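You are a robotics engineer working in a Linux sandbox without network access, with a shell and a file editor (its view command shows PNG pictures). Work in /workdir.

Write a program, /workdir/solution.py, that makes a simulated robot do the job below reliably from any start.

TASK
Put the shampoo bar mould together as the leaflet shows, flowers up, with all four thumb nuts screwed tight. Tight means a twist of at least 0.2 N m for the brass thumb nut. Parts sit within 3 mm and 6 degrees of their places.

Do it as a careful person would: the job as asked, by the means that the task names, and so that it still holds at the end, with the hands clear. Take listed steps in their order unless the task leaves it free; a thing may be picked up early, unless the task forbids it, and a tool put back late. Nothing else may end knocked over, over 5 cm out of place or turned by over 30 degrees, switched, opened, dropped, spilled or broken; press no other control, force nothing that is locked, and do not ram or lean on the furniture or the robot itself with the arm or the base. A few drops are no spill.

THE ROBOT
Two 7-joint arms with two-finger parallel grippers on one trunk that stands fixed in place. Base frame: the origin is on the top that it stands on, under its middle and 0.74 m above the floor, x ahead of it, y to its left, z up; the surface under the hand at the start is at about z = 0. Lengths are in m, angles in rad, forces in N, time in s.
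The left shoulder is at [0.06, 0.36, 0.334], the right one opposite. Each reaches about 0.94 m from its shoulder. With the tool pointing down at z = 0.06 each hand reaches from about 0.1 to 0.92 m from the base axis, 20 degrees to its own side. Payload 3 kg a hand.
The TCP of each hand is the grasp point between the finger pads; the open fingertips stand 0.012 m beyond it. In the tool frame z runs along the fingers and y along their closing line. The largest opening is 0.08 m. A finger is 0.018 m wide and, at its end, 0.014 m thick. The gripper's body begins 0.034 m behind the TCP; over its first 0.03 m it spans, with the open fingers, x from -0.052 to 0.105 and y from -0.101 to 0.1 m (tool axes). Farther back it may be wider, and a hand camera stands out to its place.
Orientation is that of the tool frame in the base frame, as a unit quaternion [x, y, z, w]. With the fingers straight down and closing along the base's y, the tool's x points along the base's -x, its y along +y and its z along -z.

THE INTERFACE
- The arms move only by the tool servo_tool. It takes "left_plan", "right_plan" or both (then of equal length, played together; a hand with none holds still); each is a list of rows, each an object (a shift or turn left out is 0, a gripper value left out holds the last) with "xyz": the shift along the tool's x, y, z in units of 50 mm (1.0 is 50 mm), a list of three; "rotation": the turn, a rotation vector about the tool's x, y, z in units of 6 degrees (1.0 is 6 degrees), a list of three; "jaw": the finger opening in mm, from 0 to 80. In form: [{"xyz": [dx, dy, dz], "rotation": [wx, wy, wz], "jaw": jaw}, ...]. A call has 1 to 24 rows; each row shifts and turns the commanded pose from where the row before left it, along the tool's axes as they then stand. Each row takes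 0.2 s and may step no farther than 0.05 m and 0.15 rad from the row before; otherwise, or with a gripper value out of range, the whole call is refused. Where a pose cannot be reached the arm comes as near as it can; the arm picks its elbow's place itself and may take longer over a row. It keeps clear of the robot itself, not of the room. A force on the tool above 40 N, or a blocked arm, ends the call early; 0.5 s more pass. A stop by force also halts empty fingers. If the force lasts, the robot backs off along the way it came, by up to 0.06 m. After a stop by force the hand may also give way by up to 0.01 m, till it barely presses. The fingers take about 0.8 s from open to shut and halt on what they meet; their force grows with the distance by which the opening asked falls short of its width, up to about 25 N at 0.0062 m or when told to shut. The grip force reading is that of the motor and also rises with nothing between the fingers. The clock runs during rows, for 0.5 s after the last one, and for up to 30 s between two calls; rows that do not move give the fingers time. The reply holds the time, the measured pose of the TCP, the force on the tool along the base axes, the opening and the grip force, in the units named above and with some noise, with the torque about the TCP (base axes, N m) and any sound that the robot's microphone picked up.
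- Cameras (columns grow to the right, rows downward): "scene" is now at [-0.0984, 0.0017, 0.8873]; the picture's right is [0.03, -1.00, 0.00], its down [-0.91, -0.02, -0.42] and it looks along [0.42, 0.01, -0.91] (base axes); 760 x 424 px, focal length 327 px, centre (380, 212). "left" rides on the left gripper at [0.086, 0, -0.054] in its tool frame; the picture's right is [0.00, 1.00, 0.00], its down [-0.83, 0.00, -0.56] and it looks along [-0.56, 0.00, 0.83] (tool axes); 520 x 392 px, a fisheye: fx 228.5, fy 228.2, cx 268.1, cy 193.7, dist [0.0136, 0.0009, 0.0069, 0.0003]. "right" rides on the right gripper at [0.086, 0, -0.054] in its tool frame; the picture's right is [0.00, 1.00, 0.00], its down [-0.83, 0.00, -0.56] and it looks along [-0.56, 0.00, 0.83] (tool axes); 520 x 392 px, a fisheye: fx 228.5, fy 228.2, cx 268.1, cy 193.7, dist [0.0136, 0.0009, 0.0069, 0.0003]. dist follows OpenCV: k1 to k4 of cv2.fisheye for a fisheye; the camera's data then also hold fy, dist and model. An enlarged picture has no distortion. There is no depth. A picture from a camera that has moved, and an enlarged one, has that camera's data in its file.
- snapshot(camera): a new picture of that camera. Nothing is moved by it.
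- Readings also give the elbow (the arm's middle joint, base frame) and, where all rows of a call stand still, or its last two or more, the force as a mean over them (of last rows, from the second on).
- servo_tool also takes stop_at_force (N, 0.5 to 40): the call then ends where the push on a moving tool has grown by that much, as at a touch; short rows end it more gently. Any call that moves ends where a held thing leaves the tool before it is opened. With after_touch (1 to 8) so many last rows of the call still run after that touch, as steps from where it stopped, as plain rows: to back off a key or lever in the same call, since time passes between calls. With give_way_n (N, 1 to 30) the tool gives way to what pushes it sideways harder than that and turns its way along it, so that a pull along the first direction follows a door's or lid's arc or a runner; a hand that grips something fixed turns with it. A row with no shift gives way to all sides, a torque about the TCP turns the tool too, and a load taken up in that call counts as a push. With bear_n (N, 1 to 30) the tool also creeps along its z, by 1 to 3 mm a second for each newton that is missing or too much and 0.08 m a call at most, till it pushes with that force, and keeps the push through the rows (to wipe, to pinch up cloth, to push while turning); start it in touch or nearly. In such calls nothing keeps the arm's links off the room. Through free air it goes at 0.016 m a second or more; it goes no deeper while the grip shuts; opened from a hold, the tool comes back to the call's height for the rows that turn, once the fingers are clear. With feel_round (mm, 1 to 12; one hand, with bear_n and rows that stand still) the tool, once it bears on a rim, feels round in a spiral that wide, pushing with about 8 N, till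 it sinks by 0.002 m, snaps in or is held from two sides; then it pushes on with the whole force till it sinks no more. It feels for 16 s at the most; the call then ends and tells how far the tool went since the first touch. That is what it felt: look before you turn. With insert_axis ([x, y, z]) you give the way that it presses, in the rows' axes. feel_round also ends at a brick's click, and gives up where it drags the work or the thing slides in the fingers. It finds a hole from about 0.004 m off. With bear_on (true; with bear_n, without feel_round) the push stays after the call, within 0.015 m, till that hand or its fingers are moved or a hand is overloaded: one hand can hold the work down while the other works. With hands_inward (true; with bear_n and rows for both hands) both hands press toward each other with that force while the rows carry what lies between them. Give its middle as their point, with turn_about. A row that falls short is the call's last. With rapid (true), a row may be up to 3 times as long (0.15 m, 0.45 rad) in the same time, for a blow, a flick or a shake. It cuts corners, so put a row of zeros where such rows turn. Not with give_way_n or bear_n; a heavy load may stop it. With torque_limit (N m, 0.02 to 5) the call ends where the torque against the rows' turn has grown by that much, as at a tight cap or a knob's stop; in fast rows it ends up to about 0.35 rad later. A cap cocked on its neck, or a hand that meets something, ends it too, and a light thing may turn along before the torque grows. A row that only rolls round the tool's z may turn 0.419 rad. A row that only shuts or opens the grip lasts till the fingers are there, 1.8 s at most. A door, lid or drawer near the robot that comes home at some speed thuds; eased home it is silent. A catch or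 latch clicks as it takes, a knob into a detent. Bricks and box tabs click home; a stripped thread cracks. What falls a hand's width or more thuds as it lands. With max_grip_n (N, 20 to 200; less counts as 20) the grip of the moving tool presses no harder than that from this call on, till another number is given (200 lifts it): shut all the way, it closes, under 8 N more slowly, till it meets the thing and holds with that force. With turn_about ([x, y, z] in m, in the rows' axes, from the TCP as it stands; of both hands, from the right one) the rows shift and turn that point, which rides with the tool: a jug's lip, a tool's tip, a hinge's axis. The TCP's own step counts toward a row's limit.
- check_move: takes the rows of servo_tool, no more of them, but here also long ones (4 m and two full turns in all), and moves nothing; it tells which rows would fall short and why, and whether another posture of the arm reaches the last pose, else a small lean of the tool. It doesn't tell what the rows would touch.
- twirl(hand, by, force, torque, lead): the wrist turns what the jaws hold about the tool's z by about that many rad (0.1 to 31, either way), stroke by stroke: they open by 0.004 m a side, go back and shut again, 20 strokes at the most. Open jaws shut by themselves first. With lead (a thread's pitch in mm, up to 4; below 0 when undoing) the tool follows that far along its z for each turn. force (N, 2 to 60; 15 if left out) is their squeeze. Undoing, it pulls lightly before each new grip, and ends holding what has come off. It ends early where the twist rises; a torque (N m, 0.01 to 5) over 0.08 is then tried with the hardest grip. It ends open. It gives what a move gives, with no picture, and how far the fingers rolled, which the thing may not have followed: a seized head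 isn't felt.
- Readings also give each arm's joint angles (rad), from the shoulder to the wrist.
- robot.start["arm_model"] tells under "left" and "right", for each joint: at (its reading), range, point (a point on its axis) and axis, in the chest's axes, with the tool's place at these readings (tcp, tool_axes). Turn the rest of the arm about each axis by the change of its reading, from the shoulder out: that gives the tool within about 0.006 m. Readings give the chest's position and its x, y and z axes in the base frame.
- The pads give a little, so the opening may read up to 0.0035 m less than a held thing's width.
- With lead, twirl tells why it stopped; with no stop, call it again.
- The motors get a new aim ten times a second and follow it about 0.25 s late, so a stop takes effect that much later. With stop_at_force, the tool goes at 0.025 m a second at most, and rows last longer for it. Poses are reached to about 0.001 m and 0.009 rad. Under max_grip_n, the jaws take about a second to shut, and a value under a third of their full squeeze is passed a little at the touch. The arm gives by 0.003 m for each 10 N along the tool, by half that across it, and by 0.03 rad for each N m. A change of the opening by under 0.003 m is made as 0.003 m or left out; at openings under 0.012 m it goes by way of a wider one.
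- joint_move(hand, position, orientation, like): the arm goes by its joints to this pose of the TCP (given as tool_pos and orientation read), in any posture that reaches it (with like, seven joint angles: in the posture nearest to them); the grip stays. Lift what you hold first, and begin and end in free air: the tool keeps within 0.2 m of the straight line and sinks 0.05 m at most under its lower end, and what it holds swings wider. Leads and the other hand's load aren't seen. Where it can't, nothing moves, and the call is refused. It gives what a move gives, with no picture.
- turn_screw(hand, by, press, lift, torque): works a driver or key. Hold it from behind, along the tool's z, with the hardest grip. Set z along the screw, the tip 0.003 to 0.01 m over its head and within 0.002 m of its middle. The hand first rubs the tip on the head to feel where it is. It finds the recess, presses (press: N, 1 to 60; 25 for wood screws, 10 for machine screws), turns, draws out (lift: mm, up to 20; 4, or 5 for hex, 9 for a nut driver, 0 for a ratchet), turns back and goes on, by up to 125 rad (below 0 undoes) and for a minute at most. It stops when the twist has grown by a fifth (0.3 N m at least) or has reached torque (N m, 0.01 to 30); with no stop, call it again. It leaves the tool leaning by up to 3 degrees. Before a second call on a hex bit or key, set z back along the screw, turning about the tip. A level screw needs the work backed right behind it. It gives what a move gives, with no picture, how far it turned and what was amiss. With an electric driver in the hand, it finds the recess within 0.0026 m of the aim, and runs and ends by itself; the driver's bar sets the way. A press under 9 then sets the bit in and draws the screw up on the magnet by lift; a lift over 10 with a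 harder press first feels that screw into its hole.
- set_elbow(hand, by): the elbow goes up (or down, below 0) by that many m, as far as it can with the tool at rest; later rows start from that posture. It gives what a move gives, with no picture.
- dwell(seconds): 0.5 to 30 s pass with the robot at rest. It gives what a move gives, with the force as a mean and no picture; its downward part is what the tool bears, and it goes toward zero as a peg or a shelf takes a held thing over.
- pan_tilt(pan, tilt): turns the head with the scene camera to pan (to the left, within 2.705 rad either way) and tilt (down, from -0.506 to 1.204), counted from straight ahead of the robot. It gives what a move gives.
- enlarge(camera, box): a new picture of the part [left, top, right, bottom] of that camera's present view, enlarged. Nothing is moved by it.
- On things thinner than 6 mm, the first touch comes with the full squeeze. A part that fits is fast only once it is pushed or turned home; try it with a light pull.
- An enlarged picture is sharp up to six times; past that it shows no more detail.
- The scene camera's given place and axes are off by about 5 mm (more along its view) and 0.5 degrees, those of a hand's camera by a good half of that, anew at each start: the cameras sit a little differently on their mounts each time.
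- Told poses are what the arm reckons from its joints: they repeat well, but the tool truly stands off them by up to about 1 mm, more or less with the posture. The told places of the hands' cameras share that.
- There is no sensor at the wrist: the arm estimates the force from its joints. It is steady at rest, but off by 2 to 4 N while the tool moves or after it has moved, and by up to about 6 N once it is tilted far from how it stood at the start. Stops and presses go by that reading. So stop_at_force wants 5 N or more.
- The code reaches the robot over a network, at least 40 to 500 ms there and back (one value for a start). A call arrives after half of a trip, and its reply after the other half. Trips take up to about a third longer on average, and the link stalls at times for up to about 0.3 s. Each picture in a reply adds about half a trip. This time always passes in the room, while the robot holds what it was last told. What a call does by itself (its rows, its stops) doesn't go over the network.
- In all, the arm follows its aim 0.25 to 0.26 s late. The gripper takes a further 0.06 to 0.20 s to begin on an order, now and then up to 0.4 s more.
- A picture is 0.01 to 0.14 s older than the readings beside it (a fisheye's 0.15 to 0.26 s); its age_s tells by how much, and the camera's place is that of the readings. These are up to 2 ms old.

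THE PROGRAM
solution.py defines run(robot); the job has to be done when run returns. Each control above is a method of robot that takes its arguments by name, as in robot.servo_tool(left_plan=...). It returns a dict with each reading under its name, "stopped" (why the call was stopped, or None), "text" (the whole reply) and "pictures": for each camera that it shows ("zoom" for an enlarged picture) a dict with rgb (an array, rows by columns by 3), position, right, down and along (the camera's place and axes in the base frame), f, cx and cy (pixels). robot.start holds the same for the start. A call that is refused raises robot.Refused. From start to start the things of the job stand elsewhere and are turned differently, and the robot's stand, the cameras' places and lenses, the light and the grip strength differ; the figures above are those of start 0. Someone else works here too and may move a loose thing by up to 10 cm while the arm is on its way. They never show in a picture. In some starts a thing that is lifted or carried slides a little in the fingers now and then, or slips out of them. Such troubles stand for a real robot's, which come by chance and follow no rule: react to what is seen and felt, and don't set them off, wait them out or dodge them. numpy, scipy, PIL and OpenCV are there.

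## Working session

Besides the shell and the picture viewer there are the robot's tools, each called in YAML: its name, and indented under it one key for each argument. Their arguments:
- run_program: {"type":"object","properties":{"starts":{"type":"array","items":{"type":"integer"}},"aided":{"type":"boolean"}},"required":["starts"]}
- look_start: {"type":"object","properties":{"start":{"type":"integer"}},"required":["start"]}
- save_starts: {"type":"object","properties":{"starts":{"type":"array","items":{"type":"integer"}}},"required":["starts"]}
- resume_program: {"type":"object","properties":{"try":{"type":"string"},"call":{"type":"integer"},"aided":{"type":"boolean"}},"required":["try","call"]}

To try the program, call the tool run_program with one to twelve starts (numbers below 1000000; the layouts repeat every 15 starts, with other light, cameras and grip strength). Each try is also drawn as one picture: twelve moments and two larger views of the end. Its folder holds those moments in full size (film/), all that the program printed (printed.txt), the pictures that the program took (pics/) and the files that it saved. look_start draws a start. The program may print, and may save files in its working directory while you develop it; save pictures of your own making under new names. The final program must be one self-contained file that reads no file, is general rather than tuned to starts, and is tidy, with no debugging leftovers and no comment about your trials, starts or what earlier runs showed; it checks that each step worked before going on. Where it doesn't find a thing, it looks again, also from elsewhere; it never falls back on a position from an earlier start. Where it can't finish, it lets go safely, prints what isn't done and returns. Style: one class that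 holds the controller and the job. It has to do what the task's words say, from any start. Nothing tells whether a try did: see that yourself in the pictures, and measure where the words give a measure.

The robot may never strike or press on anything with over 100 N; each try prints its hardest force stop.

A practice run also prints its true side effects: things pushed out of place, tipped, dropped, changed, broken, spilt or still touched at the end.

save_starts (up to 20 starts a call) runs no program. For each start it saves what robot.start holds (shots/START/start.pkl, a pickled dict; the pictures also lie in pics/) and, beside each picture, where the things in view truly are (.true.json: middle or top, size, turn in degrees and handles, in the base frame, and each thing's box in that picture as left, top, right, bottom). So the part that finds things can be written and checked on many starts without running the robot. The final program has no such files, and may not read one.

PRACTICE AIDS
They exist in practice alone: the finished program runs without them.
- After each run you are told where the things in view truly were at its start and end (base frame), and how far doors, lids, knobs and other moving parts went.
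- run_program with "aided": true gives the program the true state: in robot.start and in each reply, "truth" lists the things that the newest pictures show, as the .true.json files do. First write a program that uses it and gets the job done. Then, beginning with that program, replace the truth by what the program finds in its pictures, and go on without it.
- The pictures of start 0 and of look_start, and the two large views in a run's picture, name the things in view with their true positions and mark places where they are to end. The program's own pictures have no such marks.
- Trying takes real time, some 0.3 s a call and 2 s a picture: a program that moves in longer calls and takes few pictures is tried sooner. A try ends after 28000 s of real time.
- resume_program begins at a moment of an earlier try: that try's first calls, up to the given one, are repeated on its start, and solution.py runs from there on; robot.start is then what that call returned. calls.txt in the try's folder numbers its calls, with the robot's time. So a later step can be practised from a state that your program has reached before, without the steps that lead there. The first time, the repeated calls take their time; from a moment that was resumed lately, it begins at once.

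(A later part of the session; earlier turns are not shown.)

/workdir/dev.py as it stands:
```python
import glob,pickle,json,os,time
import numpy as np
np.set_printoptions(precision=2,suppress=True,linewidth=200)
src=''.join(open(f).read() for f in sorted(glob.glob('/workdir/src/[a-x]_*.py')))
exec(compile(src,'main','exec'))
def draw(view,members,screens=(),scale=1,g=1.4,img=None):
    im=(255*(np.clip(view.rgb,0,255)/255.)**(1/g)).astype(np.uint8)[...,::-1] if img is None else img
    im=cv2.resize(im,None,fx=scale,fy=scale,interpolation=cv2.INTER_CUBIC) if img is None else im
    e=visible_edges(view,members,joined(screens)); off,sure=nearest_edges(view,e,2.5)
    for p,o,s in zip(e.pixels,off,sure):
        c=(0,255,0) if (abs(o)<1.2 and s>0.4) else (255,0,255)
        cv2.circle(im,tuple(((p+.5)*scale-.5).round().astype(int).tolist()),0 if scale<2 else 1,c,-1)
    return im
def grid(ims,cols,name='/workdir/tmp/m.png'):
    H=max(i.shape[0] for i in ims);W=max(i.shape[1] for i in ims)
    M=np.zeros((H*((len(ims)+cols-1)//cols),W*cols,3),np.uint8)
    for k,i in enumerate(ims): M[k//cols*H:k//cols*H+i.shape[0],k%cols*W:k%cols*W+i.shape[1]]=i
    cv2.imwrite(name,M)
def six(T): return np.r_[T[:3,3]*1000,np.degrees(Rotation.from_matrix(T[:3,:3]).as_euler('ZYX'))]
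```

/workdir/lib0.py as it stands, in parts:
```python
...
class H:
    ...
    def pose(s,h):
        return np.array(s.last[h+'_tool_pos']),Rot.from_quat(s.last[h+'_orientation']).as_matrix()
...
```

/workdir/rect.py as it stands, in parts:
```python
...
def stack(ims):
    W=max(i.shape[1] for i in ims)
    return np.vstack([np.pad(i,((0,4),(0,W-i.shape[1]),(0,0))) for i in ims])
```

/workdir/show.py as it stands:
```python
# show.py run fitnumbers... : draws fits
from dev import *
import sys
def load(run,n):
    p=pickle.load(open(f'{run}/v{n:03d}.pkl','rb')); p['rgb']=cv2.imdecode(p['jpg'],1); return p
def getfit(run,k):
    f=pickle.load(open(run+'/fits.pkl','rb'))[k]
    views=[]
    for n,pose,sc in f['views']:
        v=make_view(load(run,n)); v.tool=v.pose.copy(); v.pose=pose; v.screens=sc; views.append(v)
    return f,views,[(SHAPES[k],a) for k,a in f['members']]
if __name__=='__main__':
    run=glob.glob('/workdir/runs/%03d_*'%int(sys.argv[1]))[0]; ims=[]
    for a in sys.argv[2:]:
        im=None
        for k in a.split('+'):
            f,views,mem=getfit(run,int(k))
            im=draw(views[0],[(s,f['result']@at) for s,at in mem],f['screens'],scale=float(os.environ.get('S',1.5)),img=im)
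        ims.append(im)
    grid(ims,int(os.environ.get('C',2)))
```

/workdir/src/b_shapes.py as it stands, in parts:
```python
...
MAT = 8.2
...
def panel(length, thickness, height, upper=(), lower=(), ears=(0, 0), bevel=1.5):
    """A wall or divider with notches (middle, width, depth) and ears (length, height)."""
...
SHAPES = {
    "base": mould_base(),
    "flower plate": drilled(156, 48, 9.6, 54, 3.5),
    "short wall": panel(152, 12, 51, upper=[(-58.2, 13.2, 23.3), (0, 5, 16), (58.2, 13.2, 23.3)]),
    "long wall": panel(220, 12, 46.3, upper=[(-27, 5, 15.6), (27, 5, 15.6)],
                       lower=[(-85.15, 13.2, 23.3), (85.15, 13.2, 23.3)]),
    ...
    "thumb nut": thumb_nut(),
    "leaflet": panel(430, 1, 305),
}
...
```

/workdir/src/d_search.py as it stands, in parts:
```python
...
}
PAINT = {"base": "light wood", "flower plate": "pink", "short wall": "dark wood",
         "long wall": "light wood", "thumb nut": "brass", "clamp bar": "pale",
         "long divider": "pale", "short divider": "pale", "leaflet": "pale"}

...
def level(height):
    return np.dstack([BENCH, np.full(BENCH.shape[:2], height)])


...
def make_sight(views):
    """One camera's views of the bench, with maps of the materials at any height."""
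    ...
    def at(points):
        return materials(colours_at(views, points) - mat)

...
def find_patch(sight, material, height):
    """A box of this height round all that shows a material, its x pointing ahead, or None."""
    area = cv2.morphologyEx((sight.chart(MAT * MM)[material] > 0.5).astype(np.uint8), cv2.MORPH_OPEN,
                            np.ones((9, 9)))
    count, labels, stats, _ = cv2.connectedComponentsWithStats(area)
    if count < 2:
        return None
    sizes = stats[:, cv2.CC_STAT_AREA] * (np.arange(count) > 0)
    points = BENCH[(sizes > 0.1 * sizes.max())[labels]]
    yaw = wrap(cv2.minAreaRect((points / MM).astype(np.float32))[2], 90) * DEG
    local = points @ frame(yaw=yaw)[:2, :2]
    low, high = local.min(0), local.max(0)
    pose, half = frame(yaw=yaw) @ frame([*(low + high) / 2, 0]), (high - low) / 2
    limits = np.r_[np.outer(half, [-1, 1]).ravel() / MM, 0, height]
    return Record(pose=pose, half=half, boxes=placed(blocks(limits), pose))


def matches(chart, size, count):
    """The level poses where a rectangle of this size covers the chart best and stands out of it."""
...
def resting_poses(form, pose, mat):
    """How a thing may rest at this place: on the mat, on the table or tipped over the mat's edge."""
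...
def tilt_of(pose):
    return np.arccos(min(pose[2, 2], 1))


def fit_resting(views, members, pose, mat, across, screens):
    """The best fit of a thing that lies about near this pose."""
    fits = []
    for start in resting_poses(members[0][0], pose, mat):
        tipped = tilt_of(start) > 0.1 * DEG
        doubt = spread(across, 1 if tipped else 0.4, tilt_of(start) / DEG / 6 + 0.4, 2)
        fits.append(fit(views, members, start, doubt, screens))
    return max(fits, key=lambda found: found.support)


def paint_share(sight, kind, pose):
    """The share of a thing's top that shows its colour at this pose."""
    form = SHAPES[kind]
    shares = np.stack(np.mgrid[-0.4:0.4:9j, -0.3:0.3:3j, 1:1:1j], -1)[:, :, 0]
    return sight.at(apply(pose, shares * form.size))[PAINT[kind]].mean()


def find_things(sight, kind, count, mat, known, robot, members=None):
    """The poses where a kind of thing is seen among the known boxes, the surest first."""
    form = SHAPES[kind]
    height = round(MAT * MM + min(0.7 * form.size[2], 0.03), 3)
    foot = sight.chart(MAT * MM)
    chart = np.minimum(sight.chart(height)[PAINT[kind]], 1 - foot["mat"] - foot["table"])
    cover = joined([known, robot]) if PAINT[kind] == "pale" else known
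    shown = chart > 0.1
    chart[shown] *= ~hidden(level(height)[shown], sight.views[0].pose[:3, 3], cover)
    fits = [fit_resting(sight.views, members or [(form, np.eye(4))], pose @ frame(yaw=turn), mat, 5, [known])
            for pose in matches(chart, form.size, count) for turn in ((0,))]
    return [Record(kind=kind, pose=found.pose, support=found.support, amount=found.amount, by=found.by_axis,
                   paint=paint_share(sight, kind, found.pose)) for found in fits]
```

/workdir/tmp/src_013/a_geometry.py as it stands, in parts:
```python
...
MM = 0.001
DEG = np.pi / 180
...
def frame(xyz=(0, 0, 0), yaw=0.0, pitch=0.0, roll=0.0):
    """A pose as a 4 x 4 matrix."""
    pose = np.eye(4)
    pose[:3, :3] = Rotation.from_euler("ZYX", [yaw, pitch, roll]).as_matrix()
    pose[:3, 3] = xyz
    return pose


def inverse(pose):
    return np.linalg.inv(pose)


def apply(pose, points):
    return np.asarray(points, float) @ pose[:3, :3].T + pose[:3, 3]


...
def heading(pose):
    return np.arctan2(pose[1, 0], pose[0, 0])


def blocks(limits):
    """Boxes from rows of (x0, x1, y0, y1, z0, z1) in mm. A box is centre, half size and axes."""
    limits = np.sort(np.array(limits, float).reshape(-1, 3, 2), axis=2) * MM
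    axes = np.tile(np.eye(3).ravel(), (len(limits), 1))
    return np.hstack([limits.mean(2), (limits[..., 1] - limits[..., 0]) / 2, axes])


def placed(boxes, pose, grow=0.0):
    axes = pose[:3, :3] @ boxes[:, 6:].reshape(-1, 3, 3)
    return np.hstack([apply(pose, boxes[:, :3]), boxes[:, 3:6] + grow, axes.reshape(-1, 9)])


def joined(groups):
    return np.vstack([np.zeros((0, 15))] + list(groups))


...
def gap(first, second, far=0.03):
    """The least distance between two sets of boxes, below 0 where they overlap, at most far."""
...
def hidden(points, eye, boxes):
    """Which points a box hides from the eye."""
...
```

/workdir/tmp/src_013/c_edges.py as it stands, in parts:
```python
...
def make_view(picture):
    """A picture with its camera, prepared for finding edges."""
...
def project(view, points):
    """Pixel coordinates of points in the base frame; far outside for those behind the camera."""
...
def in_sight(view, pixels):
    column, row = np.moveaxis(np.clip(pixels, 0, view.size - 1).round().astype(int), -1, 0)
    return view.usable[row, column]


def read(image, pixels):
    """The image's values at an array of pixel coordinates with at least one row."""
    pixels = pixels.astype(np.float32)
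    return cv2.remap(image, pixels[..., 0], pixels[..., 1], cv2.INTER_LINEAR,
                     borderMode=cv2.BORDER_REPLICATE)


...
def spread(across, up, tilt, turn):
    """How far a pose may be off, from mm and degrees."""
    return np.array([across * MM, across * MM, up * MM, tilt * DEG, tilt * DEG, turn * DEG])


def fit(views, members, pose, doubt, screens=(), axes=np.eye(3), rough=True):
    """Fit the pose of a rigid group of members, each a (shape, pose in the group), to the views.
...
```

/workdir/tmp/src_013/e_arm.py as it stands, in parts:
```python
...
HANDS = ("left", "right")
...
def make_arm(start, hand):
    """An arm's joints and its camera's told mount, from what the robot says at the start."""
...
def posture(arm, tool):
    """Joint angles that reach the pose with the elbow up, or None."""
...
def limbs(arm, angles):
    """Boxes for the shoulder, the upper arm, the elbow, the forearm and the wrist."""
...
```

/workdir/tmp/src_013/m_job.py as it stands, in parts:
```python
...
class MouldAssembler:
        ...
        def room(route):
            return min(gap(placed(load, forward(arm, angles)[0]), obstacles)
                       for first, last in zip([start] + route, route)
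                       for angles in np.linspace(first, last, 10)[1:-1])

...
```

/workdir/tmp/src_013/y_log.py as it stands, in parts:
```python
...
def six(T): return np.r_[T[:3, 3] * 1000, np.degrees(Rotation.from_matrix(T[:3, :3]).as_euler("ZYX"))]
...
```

```bash
cd /workdir && df -h . | tail -1 && python - <<'E'
p='src/d_search.py'
s=open(p).read()
i=s.index('def fit_resting(')
s=s[:i]+'''def fit_resting(views, members, pose, mat, across, screens):
    """The best fit of a thing that lies about near this pose."""
    fits = []
    for start in resting_poses(members[0][0], pose, mat):
        tipped = tilt_of(start) > 0.1 * DEG
        doubt = spread(across, 1 if tipped else 0.4, tilt_of(start) / DEG / 6 + 0.4, across / 2)
        fits.append(fit(views, members, start, doubt, screens, frame(yaw=heading(pose))[:3, :3]))
    return max(fits, key=lambda found: found.support)


def paint_share(sight, kind, pose):
    """The share of a thing's top that shows its colour at this pose."""
    shares = np.stack(np.mgrid[-0.4:0.4:9j, -0.3:0.3:3j, 1:1:1j], -1)[:, :, 0]
    return sight.at(apply(pose, shares * SHAPES[kind].size))[PAINT[kind]].mean()


def likely_places(sight, kind, count, cover):
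    """Level poses where a thing's colour is seen and can't be put down to the covering boxes."""
    size = SHAPES[kind].size
    height = round(MAT * MM + min(0.7 * size[2], 0.03), 3)
    foot = sight.chart(MAT * MM)
    chart = np.minimum(sight.chart(height)[PAINT[kind]], 1 - foot["mat"] - foot["table"])
    shown = chart > 0.1
    chart[shown] *= ~hidden(level(height)[shown], sight.views[0].pose[:3, 3], cover)
    return matches(chart, size, count)


def find_room(sight):
    """The mat, the surfaces that things lie on and what else the hands have to keep clear of."""
    mat, cloth = find_patch(sight, "mat", MAT), find_patch(sight, "cloth", 50)
    if mat is None or mat.half.min() < 0.1:
        raise RuntimeError("the mat isn't seen")
    sheet = SHAPES["leaflet"]
    behind = mat.pose @ frame([mat.half[0] + 6 * MM, 0, 0], 90 * DEG, 0, 30 * DEG)
    leaflet = fit(sight.views, [(sheet, np.eye(4))], behind, spread(8, 0.1, 0.2, 1)).pose
    end = mat.half[1] / MM
    fences = blocks([(-800, 800, end + 175, end + 400, 0, 130),
                     (-800, 800, -end - 245, -end - 400, 0, 1000)])
    return Record(mat=mat, bench=joined([mat.boxes, blocks([(-500, 1000, -1000, 1000, -50, 0)])]),
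                  fixtures=joined([placed(sheet.boxes, leaflet, MM), placed(fences, mat.pose)]
                                  + ([cloth.boxes] if cloth else [])))


'''
s=s.replace('''PAINT = {"base": "light wood", "flower plate": "pink", "short wall": "dark wood",
         "long wall": "light wood", "thumb nut": "brass", "clamp bar": "pale",
         "long divider": "pale", "short divider": "pale", "leaflet": "pale"}''','''PAINT = {"base": "light wood", "flower plate": "pink", "short wall": "dark wood",
         "long wall": "light wood", "thumb nut": "brass", "clamp bar": "pale",
         "long divider": "pale", "short divider": "pale"}''')
open(p,'w').write(s)
p='src/b_shapes.py'
s=open(p).read()
s=s.replace('panel(430, 1, 305)','panel(423.5, 1, 300)')
open(p,'w').write(s)
E
cat > t12.py <<'E'
from show import *
import sys
C=pickle.load(open('tmp/colours.pkl','rb'))
st=pickle.load(open('shots/0/start.pkl','rb'))
arms={h:make_arm(st,h) for h in HANDS}
robot=joined([limbs(a,posture(a,a.rest)) for a in arms.values()]+[a.pedestal for a in arms.values()])
robot=placed(robot,np.eye(4),0.015)
for run in sorted(glob.glob('runs/014_*')):
    if sys.argv[1:] and run[-3:] not in sys.argv[1:]: continue
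    T=time.time()
    views=[make_view(load(run,n)) for n in range(2,6)]
    G=C[run]['G']
    for v in views: v.pose=inverse(G)@v.pose
    true=[(k,inverse(G)@p) for k,p in C[run]['fits']]
    s=make_sight(views); room=find_room(s)
    print(run[-3:],'leaf',room.fixtures[0,:3]*1000)
    known=joined([])
    for kind in PAINT:
        n=sum(k==kind for k,_ in true)
        cover=joined([known]+([robot,room.fixtures[:1]] if PAINT[kind]=='pale' else []))
        f=[fit_resting(views,[(SHAPES[kind],np.eye(4))],p,room.mat,5,[known]) for p in likely_places(s,kind,n+3,cover)]
        for r in f: r.paint=paint_share(s,kind,r.pose)
        o=[];got=0
        for r in sorted(f,key=lambda r:-r.support):
            d=min(np.linalg.norm((r.pose-p)[:2,3]) for k,p in true if k==kind)*1000
            b=placed(SHAPES[kind].boxes,r.pose)
            if gap(b,known)<-0.002: continue
            if r.support>0.5 and r.paint>0.5 and got<n: known=joined([known,b]); got+=1
            if r.support>0.35 or d<8: o.append('%s%.0f:%.2f/%.2f/%.0f/%.2f%s'%('' if d<4 else '*',d,r.support,r.by_axis[[0,1,5]].min(),r.amount,r.paint,' t%.0f'%(tilt_of(r.pose)/DEG) if tilt_of(r.pose)>0.04 else ''))
        print('   %-13s'%kind,'' if got==n else 'MISSING',' '.join(o))
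    print('   %.1fs'%(time.time()-T))
E
python t12.py
```

```text
/dev/vda        252G  2.1G   80G   3% /
106 leaf [608.29 110.91 129.88]
   base           0:0.92/0.88/603/0.97
   flower plate   0:0.97/0.96/134/1.00 0:0.97/0.94/136/1.00
   short wall     0:0.82/0.72/347/0.75 0:0.77/0.69/343/0.74
   long wall      0:0.85/0.70/428/0.97 0:0.84/0.77/435/0.97
   thumb nut     MISSING 0:0.88/0.84/49/0.88 0:0.83/0.66/97/0.87 0:0.77/0.75/47/0.90
   clamp bar      0:0.90/0.83/478/0.95 0:0.76/0.75/318/0.98 *358:0.67/0.08/258/1.00 t35 *308:0.66/0.41/223/1.00 t35
   long divider  MISSING *118:0.36/0.21/248/0.55
   short divider  0:0.86/0.60/164/1.00 0:0.84/0.60/161/1.00
   6.2s
107 leaf [557.8  110.87 129.85]
   base           0:0.96/0.93/599/0.98
   flower plate   0:0.97/0.96/199/1.00 0:0.96/0.95/202/1.00
   short wall     0:0.79/0.71/390/0.79 0:0.77/0.64/398/0.76
   long wall      0:0.89/0.66/424/0.98 0:0.88/0.72/428/0.98
   thumb nut      0:0.92/0.89/48/0.86 0:0.84/0.82/48/0.87 0:0.76/0.72/48/0.85 0:0.70/0.65/47/0.90
   clamp bar      0:0.89/0.88/226/0.95 *292:0.61/0.26/236/0.89 *63:0.56/0.13/327/0.67 *329:0.52/0.29/289/0.97
   long divider  MISSING *358:0.40/0.11/348/0.13 *328:0.38/0.12/346/0.78
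   short divider  0:0.83/0.63/204/1.00 *12:0.69/0.26/196/0.99 *672:0.49/0.11/266/0.21
   6.5s
108 leaf [608.31 110.97 129.87]
   base           0:0.89/0.84/655/0.93
   flower plate   0:0.96/0.93/134/1.00 0:0.94/0.91/133/1.00
   short wall     0:0.76/0.69/349/0.78 0:0.67/0.64/343/0.75
   long wall      0:0.89/0.84/356/0.97 0:0.82/0.72/435/0.97
   thumb nut      0:0.81/0.75/49/0.85 0:0.77/0.73/47/0.91 0:0.75/0.63/48/0.91 0:0.73/0.55/92/0.91
   clamp bar      0:0.76/0.75/335/0.97 0:0.74/0.72/472/0.87 *358:0.64/0.11/234/0.99 t36 *311:0.62/0.29/228/1.00 t34
   long divider  MISSING 
   short divider  0:0.87/0.62/161/1.00 *8:0.69/0.20/159/0.99
   6.7s
109 leaf [608.27 111.08 129.88]
   base           0:0.93/0.87/498/0.97
   flower plate   0:0.99/0.98/133/1.00 0:0.98/0.97/130/1.00
   short wall     0:0.88/0.80/342/0.77 0:0.86/0.80/337/0.76
   long wall      0:0.92/0.78/424/0.97 0:0.90/0.81/428/0.97
   thumb nut      0:0.95/0.92/93/0.88 3:0.90/0.88/45/0.89 t21 0:0.82/0.81/91/0.91 0:0.77/0.75/51/0.91
   clamp bar      0:0.93/0.92/472/0.95 *364:0.68/0.27/269/0.89 *37:0.62/0.08/329/0.77
   long divider  MISSING *416:0.45/0.10/348/0.02 *118:0.43/0.32/241/0.55
   short divider  0:0.91/0.76/161/1.00 *5:0.77/0.24/159/1.00 *711:0.42/0.09/230/0.85
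   6.6s
111 leaf [604.99 111.13 129.91]
   base           0:0.83/0.63/453/0.97
   flower plate   0:0.99/0.98/245/1.00 0:0.98/0.96/134/1.00
   short wall     0:0.84/0.72/342/0.77 0:0.83/0.75/337/0.79
   long wall      0:0.88/0.63/423/0.96 0:0.88/0.75/429/0.97 *277:0.60/0.15/255/0.01 *229:0.54/0.08/150/0.26 t10
   thumb nut      0:0.80/0.75/49/0.88 *5:0.79/0.77/40/0.89 t24 0:0.75/0.66/60/0.89 0:0.72/0.72/65/0.90
   clamp bar      0:0.83/0.62/471/0.94 *356:0.66/0.06/247/1.00 t36
   long divider  MISSING *366:0.37/0.13/274/0.78
   short divider  *9:0.74/0.34/158/1.00 *10:0.72/0.27/160/1.00 *325:0.47/0.39/157/1.00
   6.8s
112 leaf [608.45 110.95 129.87]
   base           0:0.89/0.87/611/0.95
   flower plate   0:0.97/0.95/150/1.00 0:0.96/0.93/149/1.00
   short wall     0:0.79/0.70/341/0.75 0:0.73/0.65/335/0.69
   long wall      0:0.85/0.71/416/0.96 0:0.81/0.74/422/0.97
   thumb nut      0:0.84/0.80/47/0.89 0:0.77/0.68/46/0.91 0:0.76/0.75/59/0.89 *5:0.68/0.67/95/0.82 t15
   clamp bar      0:0.81/0.80/468/0.94 1:0.79/0.78/234/0.91 *336:0.64/0.11/248/1.00 t35 *289:0.63/0.37/225/1.00 t34
   long divider  MISSING *105:0.38/0.08/229/0.55
   short divider  0:0.84/0.61/161/1.00 *6:0.73/0.18/158/1.00 *329:0.41/0.31/219/1.00
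   6.7s
113 leaf [608.23   8.85 129.95]
   base           0:0.97/0.96/827/0.98
   flower plate   0:0.99/0.97/136/1.00 0:0.91/0.88/241/1.00
   short wall     0:0.87/0.76/318/0.73 0:0.85/0.77/313/0.72
   long wall      0:0.93/0.82/374/0.98 0:0.91/0.86/397/0.98
   thumb nut     MISSING 0:0.89/0.75/47/0.90 0:0.85/0.78/95/0.90 0:0.82/0.67/50/0.88
   clamp bar      0:0.88/0.86/238/0.95 0:0.87/0.77/486/0.77 *300:0.68/0.43/260/1.00 t35 *359:0.68/0.04/261/1.00 t36 *323:0.51/0.19/280/0.89
   long divider  MISSING *322:0.44/0.09/240/0.78 *107:0.42/0.10/266/0.59 *388:0.39/0.16/280/0.15 t27
   short divider  0:0.91/0.77/164/1.00 *694:0.78/0.18/162/0.30 *11:0.73/0.32/165/1.00 *333:0.50/0.20/225/1.00
   6.9s
114 leaf [608.25 111.05 129.88]
   base           0:0.94/0.90/747/0.97
   flower plate   0:0.98/0.97/133/1.00 0:0.97/0.95/134/1.00
   short wall     0:0.82/0.75/348/0.77 0:0.78/0.73/342/0.75
   long wall      0:0.87/0.72/385/0.97 *14:0.53/0.14/407/0.95
   thumb nut      0:0.89/0.88/86/0.88 0:0.85/0.72/95/0.88 0:0.84/0.70/49/0.87 0:0.82/0.70/49/0.87
   clamp bar      2:0.97/0.94/292/0.99 t6 0:0.77/0.75/472/0.93 *328:0.66/0.08/256/1.00 t36 *320:0.51/0.18/288/0.94 *350:0.49/0.05/229/0.89 t19
   long divider  MISSING *443:0.48/0.05/249/0.05 t4 *116:0.39/0.23/248/0.55
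   short divider  0:0.88/0.66/161/1.00 *8:0.72/0.24/159/1.00
   6.9s
115 leaf [608.77  10.11 129.86]
   base           0:0.90/0.87/640/0.97
   flower plate   0:0.95/0.92/134/1.00 0:0.82/0.78/240/1.00
   short wall     0:0.77/0.66/330/0.77 0:0.69/0.62/326/0.71
   long wall      0:0.81/0.67/179/0.96 0:0.78/0.66/409/0.98
   thumb nut      0:0.84/0.79/49/0.89 *6:0.76/0.75/85/0.79 t13 0:0.76/0.62/98/0.85 0:0.72/0.56/98/0.83
   clamp bar      0:0.82/0.76/486/0.83 0:0.79/0.71/313/0.96 *296:0.63/0.50/242/1.00 t35 *338:0.52/0.22/284/0.78 t18
   long divider  MISSING *114:0.36/0.22/264/0.55
   short divider  *10:0.68/0.27/163/1.00 *9:0.67/0.23/165/1.00
   6.7s
116 leaf [618.78 106.5  129.9 ]
   base           0:0.89/0.84/482/0.97
   flower plate   0:0.97/0.96/132/1.00 0:0.97/0.94/133/1.00
   short wall     0:0.83/0.77/319/0.77 0:0.77/0.72/314/0.75
   long wall      0:0.86/0.73/399/0.97 0:0.84/0.76/404/0.97
   thumb nut      0:0.81/0.76/47/0.92 0:0.79/0.75/46/0.93 0:0.72/0.71/94/0.91 0:0.69/0.66/97/0.91
   clamp bar      0:0.85/0.80/242/0.95 0:0.82/0.79/469/0.96 *363:0.63/0.06/231/1.00 t37 *285:0.50/0.25/233/0.89 t11
   long divider  MISSING *371:0.39/0.13/264/0.77 *327:0.38/0.20/254/0.78 *117:0.37/0.23/239/0.55
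   short divider  4:0.74/0.11/158/0.99 *7:0.73/0.21/159/0.99 *329:0.42/0.30/215/1.00
   6.5s
117 leaf [608.39 111.04 129.87]
   base           0:0.93/0.90/638/0.98
   flower plate   0:0.98/0.97/133/1.00 0:0.96/0.94/134/1.00
   short wall     0:0.79/0.73/355/0.74 0:0.76/0.70/350/0.73
   long wall      0:0.85/0.70/435/0.97 0:0.83/0.75/442/0.97
   thumb nut      3:0.89/0.84/47/0.92 t26 0:0.82/0.77/56/0.91 0:0.81/0.57/46/0.92 0:0.80/0.70/97/0.88
   clamp bar      0:0.92/0.80/341/0.99 0:0.84/0.81/473/0.96 *358:0.66/0.07/239/1.00 t36 *285:0.64/0.32/225/1.00 t35
   long divider  MISSING *117:0.37/0.23/249/0.55
   short divider  0:0.86/0.65/161/0.99 *5:0.75/0.20/159/1.00
   6.4s
119 leaf [608.42 110.92 129.89]
   base           0:0.94/0.88/638/0.97
   flower plate   0:0.98/0.97/133/1.00 0:0.98/0.97/134/1.00
   short wall     0:0.87/0.79/341/0.75 0:0.84/0.78/336/0.76
   long wall      0:0.91/0.79/416/0.97 1:0.91/0.76/422/0.97
   thumb nut      0:0.88/0.80/96/0.89 2:0.87/0.82/44/0.89 t21 0:0.86/0.85/50/0.88 0:0.80/0.68/49/0.87
   clamp bar      0:0.98/0.96/156/0.98 *383:0.74/0.10/239/1.00 t35
   long divider  MISSING *329:0.67/0.09/136/0.17 *324:0.39/0.07/265/0.82
   short divider  0:0.91/0.74/161/1.00 *242:0.81/0.09/88/0.20 3:0.81/0.28/159/0.99
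   6.3s
```

```bash
cd /workdir && cat > t17.py <<'E'
from show import *
import sys
C=pickle.load(open('tmp/colours.pkl','rb'))
ims=[]
for a in sys.argv[1:]:
    n,kind,i=a.split(':'); run='runs/014_start'+n
    views=[make_view(load(run,k)) for k in range(2,6)]
    G=C[run]['G']
    for v in views: v.pose=inverse(G)@v.pose
    p=[inverse(G)@p for k,p in C[run]['fits'] if k==kind]; p=sorted(p,key=lambda p:-p[1,3])[int(i)]
    print(n,kind,six(p),[ (t['centre'],t['tilt']) for t in C[run]['truth'] if t['name']==kind])
    s=make_sight(views); size=SHAPES[kind].size
    height = round(MAT * MM + min(0.7 * size[2], 0.03), 3)
    foot = s.chart(MAT * MM); top=s.chart(height)
    r,c=int((p[0,3]+0.02)/CELL),int((p[1,3]+0.56)/CELL); sl=(slice(max(r-55,0),r+55),slice(c-55,c+55))
    pts=level(height)[sl]; rgb=sum(read(v.rgb,project(v,pts))*in_sight(v,project(v,pts))[...,None] for v in views)/np.maximum(1,sum(in_sight(v,project(v,pts))*1 for v in views))[...,None]
    for im in (rgb[...,::-1]*1.3,np.dstack([top[PAINT[kind]][sl]]*3)*255,np.dstack([(1-foot['mat']-foot['table'])[sl]]*3)*255):
        ims.append(cv2.resize(np.clip(im,0,255).astype(np.uint8)[::-1,::-1],None,fx=2.6,fy=2.6,interpolation=cv2.INTER_NEAREST))
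grid(ims,6)
E
python t17.py "106:long divider:0" "108:long divider:0" "111:clamp bar:0" "119:clamp bar:0" "114:long wall:0" "113:long divider:0"
```

```text
106 long divider [493.23 110.11   7.93 -90.03   0.02   0.3 ] [([0.493, 0.11, 0.031], 0)]
108 long divider [492.91 109.99   7.98 -89.9   -0.01  -0.05] [([0.493, 0.11, 0.031], 0)]
111 clamp bar [435.96 520.23   0.04  -0.12   0.12   0.03] [([0.435, 0.521, 0.01], 26), ([0.308, -0.15, 0.014], 0)]
119 clamp bar [418.72 520.65  -0.    -8.27  -0.17  -0.03] [([0.416, 0.516, 0.013], 16), ([0.233, -0.11, 0.014], 0)]
114 long wall [367.87 326.2    7.88   0.05   0.03   0.12] [([0.401, 0.299, 0.031], 0), ([0.368, 0.326, 0.031], 0)]
113 long divider [493.34   9.18   8.11 -89.95  -0.06   0.18] [([0.493, 0.01, 0.031], 0)]
```

View /workdir/tmp/m.png

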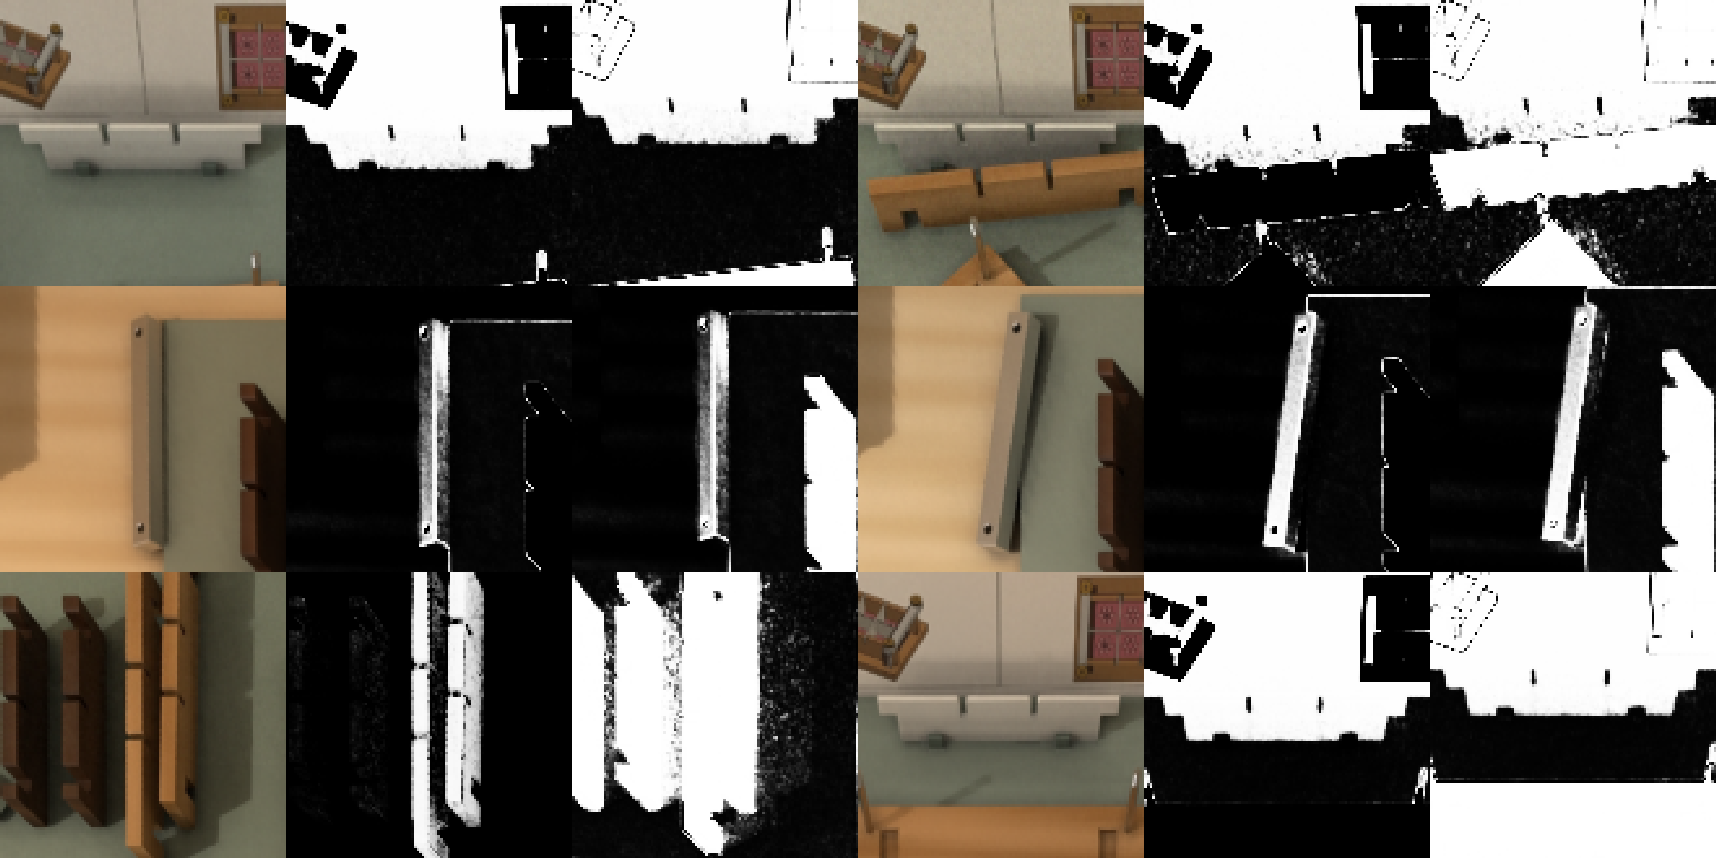

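```bash
cd /workdir && python - <<'E'
p='src/d_search.py'
s=open(p).read()
i=s.index('def fit_resting(')
s=s[:i]+'''def sureness(found):
    """How well a picture bears out a fit, as a whole and in the least sure of its level ways."""
    return (found.support + found.by_axis[[0, 1, 5]].min()) / 2 * min(found.amount / 25, 1)


def fit_resting(views, members, pose, mat, across, screens):
    """The best fit of a thing that lies about near this pose."""
    fits = []
    for start in resting_poses(members[0][0], pose, mat):
        tipped = tilt_of(start) > 0.1 * DEG
        doubt = spread(across, 1 if tipped else 0.4, tilt_of(start) / DEG / 6 + 0.4, across / 2)
        fits.append(fit(views, members, start, doubt, screens, frame(yaw=heading(pose))[:3, :3]))
    best = max(fits, key=sureness)
    if best.support > 0.45 and best.by_axis[0] < 0.55:
        doubt = spread(0.3, 0.2, 0.1, 0.1) + [2.5 * across * MM, 0, 0, 0, 0, 0]
        fits.append(fit(views, members, best.pose, doubt, screens, best.pose[:3, :3]))
    return max(fits, key=sureness)


def paint_share(sight, kind, pose):
    """The share of a thing's top that shows its colour at this pose."""
    shares = np.stack(np.mgrid[-0.4:0.4:9j, -0.3:0.3:3j, 1:1:1j], -1)[:, :, 0]
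    return sight.at(apply(pose, shares * SHAPES[kind].size))[PAINT[kind]].mean()


def likely_places(sight, kind, count, alike):
    """Level poses where a thing's colour is seen and isn't that of the boxes that look alike."""
    size, eye = SHAPES[kind].size, sight.views[0].pose[:3, 3]
    height = round(MAT * MM + size[2] * (0.7 if "divider" in kind else 0.95), 3)
    foot = sight.chart(MAT * MM)
    chart = np.minimum(sight.chart(height)[PAINT[kind]], 1 - foot["mat"] - foot["table"])
    shown = chart > 0.1
    chart[shown] *= ~hidden(eye + (level(height)[shown] - eye) * eye[2] / (eye[2] - height), eye, alike)
    return matches(chart, size, count)


def find_room(sight):
    """The mat, the surfaces that things lie on and what else the hands have to keep clear of."""
    patch, cloth = find_patch(sight, "mat", MAT), find_patch(sight, "cloth", 50)
    pad, sheet = SHAPES["mat"], SHAPES["leaflet"]
    mat = patch and fit(sight.views, [(pad, np.eye(4))], patch.pose, spread(6, 0.1, 0.05, 0.5))
    if not mat or mat.support < 0.25:
        raise RuntimeError("the mat isn't seen")
    mat.half = pad.size[:2] / 2
    behind = mat.pose @ frame([mat.half[0] + 6 * MM, 0, 0], 90 * DEG, 0, 30 * DEG)
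    leaflet = placed(sheet.boxes, fit(sight.views, [(sheet, np.eye(4))], behind,
                                      spread(8, 0.1, 0.2, 1)).pose, MM)
    end = mat.half[1] / MM
    fences = blocks([(-800, 800, end + 175, end + 400, 0, 130),
                     (-800, 800, -end - 245, -end - 400, 0, 1000)])
    table = blocks([(-500, 1000, -1000, 1000, -50, 0)])
    return Record(mat=mat, bench=joined([placed(pad.boxes, mat.pose), table]), leaflet=leaflet,
                  fixtures=joined([leaflet, placed(fences, mat.pose)] + ([cloth.boxes] if cloth else [])))


'''
s=s.replace('return Record(pose=pose, half=half, boxes=placed(blocks(limits), pose))','return Record(pose=pose, boxes=placed(blocks(limits), pose))')
open(p,'w').write(s)
p='src/b_shapes.py'
s=open(p).read()
s=s.replace('''    "leaflet": panel(423.5, 1, 300),
''','''    "leaflet": panel(423.5, 1, 300),
    "mat": panel(320, 800, MAT),
''')
open(p,'w').write(s)
s=open('t12.py').read()
s=s.replace("cover=joined([known]+([robot,room.fixtures[:1]] if PAINT[kind]=='pale' else []))","cover=joined([b for k,b in kb if PAINT[k]==PAINT[kind]]+([robot,room.leaflet] if PAINT[kind]=='pale' else []))")
s=s.replace("known=joined([])\n","known=joined([]);kb=[]\n").replace("known=joined([known,b]); got+=1","known=joined([known,b]); got+=1; kb.append((kind,b))")
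s=s.replace("-r.support):","-sureness(r)):").replace("if r.support>0.5 and r.paint","if sureness(r)>0.58 and r.paint").replace("if r.support>0.35 or d<8","if sureness(r)>0.4 or d<8").replace("r.support,r.by_axis[[0,1,5]].min(),r.amount,r.paint","sureness(r),r.paint").replace(":%.2f/%.2f/%.0f/%.2f",":%.2f/%.2f")
s=s.replace("room.fixtures[0,:3]*1000)","room.fixtures[0,:3]*1000,six(room.mat.pose),room.mat.support)")
s=s.replace("print('   %-13s'%kind,'' if got==n else 'MISSING',' '.join(o))","print(' |',kind[:7],'' if got==n else 'MISSING',' '.join(o),end='')")
open('t12.py','w').write(s)
E
python t12.py
```

```text
106 leaf [608.92 110.77 129.23] [367.51 111.39  -0.06   0.04   0.14   0.05] 0.6179954198346692
 | base  0:0.90/0.97 | flower   0:0.97/1.00 0:0.95/1.00 | short w  0:0.77/0.75 0:0.73/0.74 | long wa  0:0.81/0.97 0:0.78/0.97 | thumb n MISSING 0:0.83/0.88 0:0.75/0.87 0:0.73/0.91 0:0.44/0.58 | clamp b  0:0.87/0.95 0:0.76/0.98 | long di  0:0.92/1.00 | short d  0:0.73/1.00 0:0.72/1.00   5.9s
107 leaf [558.74 110.68 128.59] [317.77 109.66  -0.35  -0.01   0.23  -0.03] 0.7854514142766622
 | base  0:0.95/0.98 | flower   0:0.97/1.00 0:0.96/1.00 | short w  0:0.75/0.80 0:0.71/0.76 | long wa  0:0.80/0.98 0:0.78/0.98 | thumb n  0:0.92/0.86 0:0.81/0.86 0:0.77/0.86 0:0.68/0.90 | clamp b MISSING 0:0.89/0.95 *329:0.40/0.97 | long di  0:0.94/0.99 | short d MISSING 0:0.73/1.00 *297:0.57/0.89 *12:0.48/0.99   6.2s
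108 leaf [609.1  110.85 129.06] [367.65 111.2   -0.13   0.01   0.17  -0.  ] 0.5967125140518773
 | base  0:0.86/0.93 | flower   0:0.94/1.00 0:0.93/1.00 | short w  0:0.72/0.78 0:0.65/0.75 | long wa  0:0.87/0.97 0:0.77/0.97 | thumb n  0:0.78/0.86 0:0.75/0.91 0:0.71/0.91 0:0.63/0.91 | clamp b  0:0.75/0.97 0:0.73/0.87 | long di  0:0.82/1.00 | short d  0:0.75/1.00 0:0.73/1.00   5.9s
109 leaf [609.07 110.98 128.94] [367.66 111.33  -0.19  -0.     0.18  -0.04] 0.6957495989189032
 | base  0:0.90/0.97 | flower   0:0.99/1.00 0:0.98/1.00 | short w  0:0.84/0.77 0:0.83/0.76 | long wa  0:0.86/0.97 0:0.85/0.97 | thumb n  0:0.93/0.88 3:0.86/0.89 t20 0:0.79/0.91 0:0.74/0.90 | clamp b MISSING 0:0.92/0.95 *15:0.57/0.99 *327:0.41/0.96 | long di  0:0.93/0.99 | short d  0:0.84/1.00 0:0.81/1.00   5.9s
111 leaf [604.71 111.07 130.2 ] [363.58 112.47   0.05  -0.07  -0.06  -0.02] 0.49084884049725824
 | base  0:0.73/0.97 | flower   0:0.99/1.00 0:0.97/1.00 | short w  0:0.78/0.77 0:0.78/0.79 | long wa  0:0.81/0.97 0:0.76/0.96 | thumb n  0:0.78/0.88 0:0.75/0.90 0:0.71/0.90 0:0.65/0.91 | clamp b MISSING 0:0.73/0.93 | long di  0:0.80/0.99 | short d MISSING *9:0.54/1.00 *10:0.49/1.00   6.2s
112 leaf [609.06 110.87 129.18] [367.73 110.55  -0.23  -0.02   0.11  -0.04] 0.6109892098744104
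 | base  0:0.88/0.95 | flower   0:0.96/1.00 0:0.95/1.00 | short w  0:0.74/0.75 0:0.69/0.69 | long wa  0:0.78/0.96 0:0.77/0.97 | thumb n  0:0.82/0.89 0:0.75/0.89 0:0.71/0.91 1:0.63/0.83 | clamp b  0:0.80/0.94 1:0.79/0.91 | long di  0:0.90/0.99 | short d  0:0.77/1.00 0:0.72/1.00   5.8s
113 leaf [608.64   8.97 129.6 ] [367.23   8.68   0.13  -0.01   0.12  -0.1 ] 0.8613002896510571
 | base  0:0.96/0.98 | flower   0:0.98/1.00 0:0.89/1.00 | short w  0:0.81/0.72 0:0.81/0.73 | long wa  0:0.88/0.98 0:0.88/0.98 | thumb n MISSING 0:0.82/0.90 0:0.80/0.90 0:0.74/0.88 | clamp b  0:0.87/0.95 0:0.82/0.77 | long di  *6:0.60/1.00 | short d MISSING 0:0.84/1.00 *11:0.53/1.00   5.6s
114 leaf [609.09 110.95 128.96] [367.73 109.71  -0.31   0.02   0.15  -0.06] 0.7083174677524643
 | base  0:0.92/0.97 | flower   0:0.97/1.00 0:0.96/1.00 | short w  0:0.78/0.77 0:0.75/0.75 | long wa  0:0.79/0.97 0:0.75/0.97 | thumb n  0:0.88/0.88 0:0.78/0.88 0:0.77/0.87 0:0.77/0.87 | clamp b  2:0.95/0.99 t6 0:0.76/0.93 | long di  0:0.95/1.00 | short d MISSING 0:0.77/1.00 *8:0.48/1.00   6.0s
115 leaf [609.38  10.1  129.18] [367.75   9.6   -0.27   0.01   0.1   -0.01] 0.8121311384612422
 | base  0:0.89/0.97 | flower   0:0.94/1.00 0:0.80/1.00 | short w  0:0.71/0.77 0:0.65/0.71 | long wa  0:0.74/0.96 0:0.72/0.98 | thumb n  0:0.82/0.89 *7:0.76/0.79 t12 0:0.67/0.86 0:0.63/0.83 | clamp b  0:0.79/0.83 0:0.75/0.96 | long di  0:0.90/0.99 | short d MISSING 0:0.71/1.00 *10:0.48/1.00 *907:0.48/0.00   5.9s
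116 leaf [619.   106.49 129.57] [377.81 106.2   -0.22  -0.22   0.03  -0.07] 0.6473483653536354
 | base  0:0.87/0.97 | flower   0:0.97/1.00 0:0.95/1.00 | short w  0:0.79/0.77 0:0.74/0.75 | long wa  0:0.80/0.97 0:0.79/0.97 | thumb n  0:0.79/0.92 0:0.77/0.93 0:0.71/0.91 0:0.67/0.91 | clamp b  0:0.82/0.95 0:0.81/0.96 | long di  0:0.91/0.99 | short d  0:0.75/0.99 0:0.75/0.99   5.8s
117 leaf [609.16 110.94 129.02] [367.77 109.59  -0.3   -0.01   0.14  -0.05] 0.7883117146277834
 | base  0:0.92/0.98 | flower   0:0.97/1.00 0:0.95/1.00 | short w  0:0.76/0.74 0:0.73/0.73 | long wa  0:0.79/0.97 0:0.78/0.97 | thumb n  2:0.82/0.92 t21 0:0.81/0.91 0:0.75/0.88 0:0.69/0.92 | clamp b  0:0.86/0.99 0:0.83/0.96 | long di  0:0.92/0.99 | short d  0:0.76/1.00 0:0.76/0.99   5.9s
119 leaf [608.98 110.82 129.25] [367.69 110.78  -0.27  -0.04   0.09  -0.05] 0.7341517303836214
 | base  0:0.91/0.97 | flower   0:0.98/1.00 0:0.97/1.00 | short w  0:0.83/0.75 0:0.81/0.76 | long wa  0:0.85/0.97 1:0.84/0.97 | thumb n  2:0.87/0.89 t20 0:0.86/0.88 0:0.86/0.90 0:0.74/0.87 | clamp b MISSING 0:0.97/0.98 *352:0.41/0.94 | long di  0:0.93/0.99 | short d  0:0.83/1.00 0:0.81/0.99   6.0s
```

```bash
cd /workdir && cat > t18.py <<'E'
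from show import *
import sys
C=pickle.load(open('tmp/colours.pkl','rb'))
st=pickle.load(open('shots/0/start.pkl','rb'))
arms={h:make_arm(st,h) for h in HANDS}
robot=placed(joined([limbs(a,posture(a,a.rest)) for a in arms.values()]+[a.pedestal for a in arms.values()]),np.eye(4),0.015)
ims=[]
for a in sys.argv[1:]:
    n,kind,i=a.split(':'); run='runs/014_start'+n
    views=[make_view(load(run,k)) for k in range(2,6)]
    G=C[run]['G']
    for v in views: v.pose=inverse(G)@v.pose
    p=[inverse(G)@p for k,p in C[run]['fits'] if k==kind]; p=sorted(p,key=lambda p:-p[1,3])[int(i)]
    s=make_sight(views); room=find_room(s)
    print(n,kind,six(p))
    mem=[(SHAPES[kind],np.eye(4))]
    best=p
    for c in likely_places(s,kind,8,joined([robot,room.leaflet])):
        if np.linalg.norm((c-p)[:2,3])<0.04:
            r=fit_resting(views,mem,c,room.mat,5,[]); print('   cand',six(c),'->',six(r.pose),'%.2f'%r.support,r.by_axis); best=r.pose
    r=fit_resting(views,mem,p,room.mat,2,[]); print('   true ->',six(r.pose),'%.2f'%r.support,r.by_axis,[six(q) for q in resting_poses(SHAPES[kind],p,room.mat)])
    v=max(views,key=lambda v:-np.abs((project(v,p[:3,3])-v.centre)/v.size).max())
    c=(project(v,p[:3,3])*2).astype(int)
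    for q in (best,r.pose):
        im=draw(v,[(SHAPES[kind],q)],scale=2); im=np.pad(im,((250,250),(250,250),(0,0))); ims.append(im[c[1]+10:c[1]+490,c[0]+130:c[0]+370])
grid(ims,6)
E
python t18.py "107:clamp bar:0" "109:clamp bar:0" "111:clamp bar:0" "119:clamp bar:0" "114:short divider:1" "113:short divider:1"
```

```text
107 clamp bar [317.99 468.07   7.84   0.04   0.05   0.03]
   true -> [317.9  467.95   8.06   0.07   0.1    0.05] 0.82 [0.39 0.88 0.87 0.92 0.71 0.71] [array([318.  , 468.07,   8.2 ,   0.04,   0.  ,   0.  ])]
109 clamp bar [ 328.74  498.93    7.82 -166.37   -0.05   -0.04]
   cand [342. 504.   0.  12.   0.   0.] -> [343.29 502.32   8.11  13.52  -0.15   0.09] 0.75 [0.38 0.83 0.75 0.87 0.6  0.71]
   true -> [ 328.59  498.78    8.08 -166.36   -0.07   -0.07] 0.84 [0.55 0.89 0.86 0.94 0.76 0.79] [array([ 328.75,  498.92,    8.2 , -166.37,    0.  ,    0.  ])]
111 clamp bar [435.96 520.23   0.04  -0.12   0.12   0.03]
   true -> [433.84 518.19   3.79   1.27   1.15 -25.07] 0.93 [0.82 0.96 0.95 0.96 0.91 0.93] [array([435.97, 520.23,   0.  ,  -0.12,   0.  ,   0.  ]), array([435.97, 517.48,   4.61,  -0.11,  -0.02, -27.23])]
119 clamp bar [418.72 520.65  -0.    -8.27  -0.17  -0.03]
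   cand [414. 516.   0. 171.   0.   0.] -> [416.86 514.68   6.39 170.15   2.63  14.86] 0.94 [0.82 0.98 0.96 0.98 0.95 0.97]
   true -> [417.75 515.61   4.89  -9.86  -2.66 -14.64] 0.94 [0.8  0.98 0.96 0.98 0.95 0.97] [array([418.7 , 519.14,   5.69,  -8.01,  -2.08, -14.51])]
114 short divider [ 427.93 -252.11    7.98    0.01    0.04   -0.19]
   cand [ 436. -254.    0.    0.    0.    0.] -> [ 427.9  -252.1     8.15    0.01    0.05   -0.26] 0.88 [0.66 0.9  0.9  0.92 0.93 0.88]
   true -> [ 427.81 -252.08    8.18    0.01    0.06   -0.26] 0.88 [0.66 0.9  0.9  0.92 0.93 0.88] [array([ 427.95, -252.05,    8.2 ,    0.01,    0.  ,    0.  ])]
113 short divider [ 428.32 -355.15    8.04    0.02   -0.01   -0.26]
   cand [ 436. -360.    0.    0.    0.    0.] -> [ 438.9  -355.08    8.19    0.01   -0.04   -0.29] 0.73 [0.34 0.78 0.79 0.85 0.62 0.67]
   true -> [ 428.28 -355.16    8.19    0.02   -0.02   -0.38] 0.92 [0.82 0.93 0.93 0.94 0.94 0.92] [array([ 428.32, -355.07,    8.2 ,    0.02,    0.  ,    0.  ])]
```

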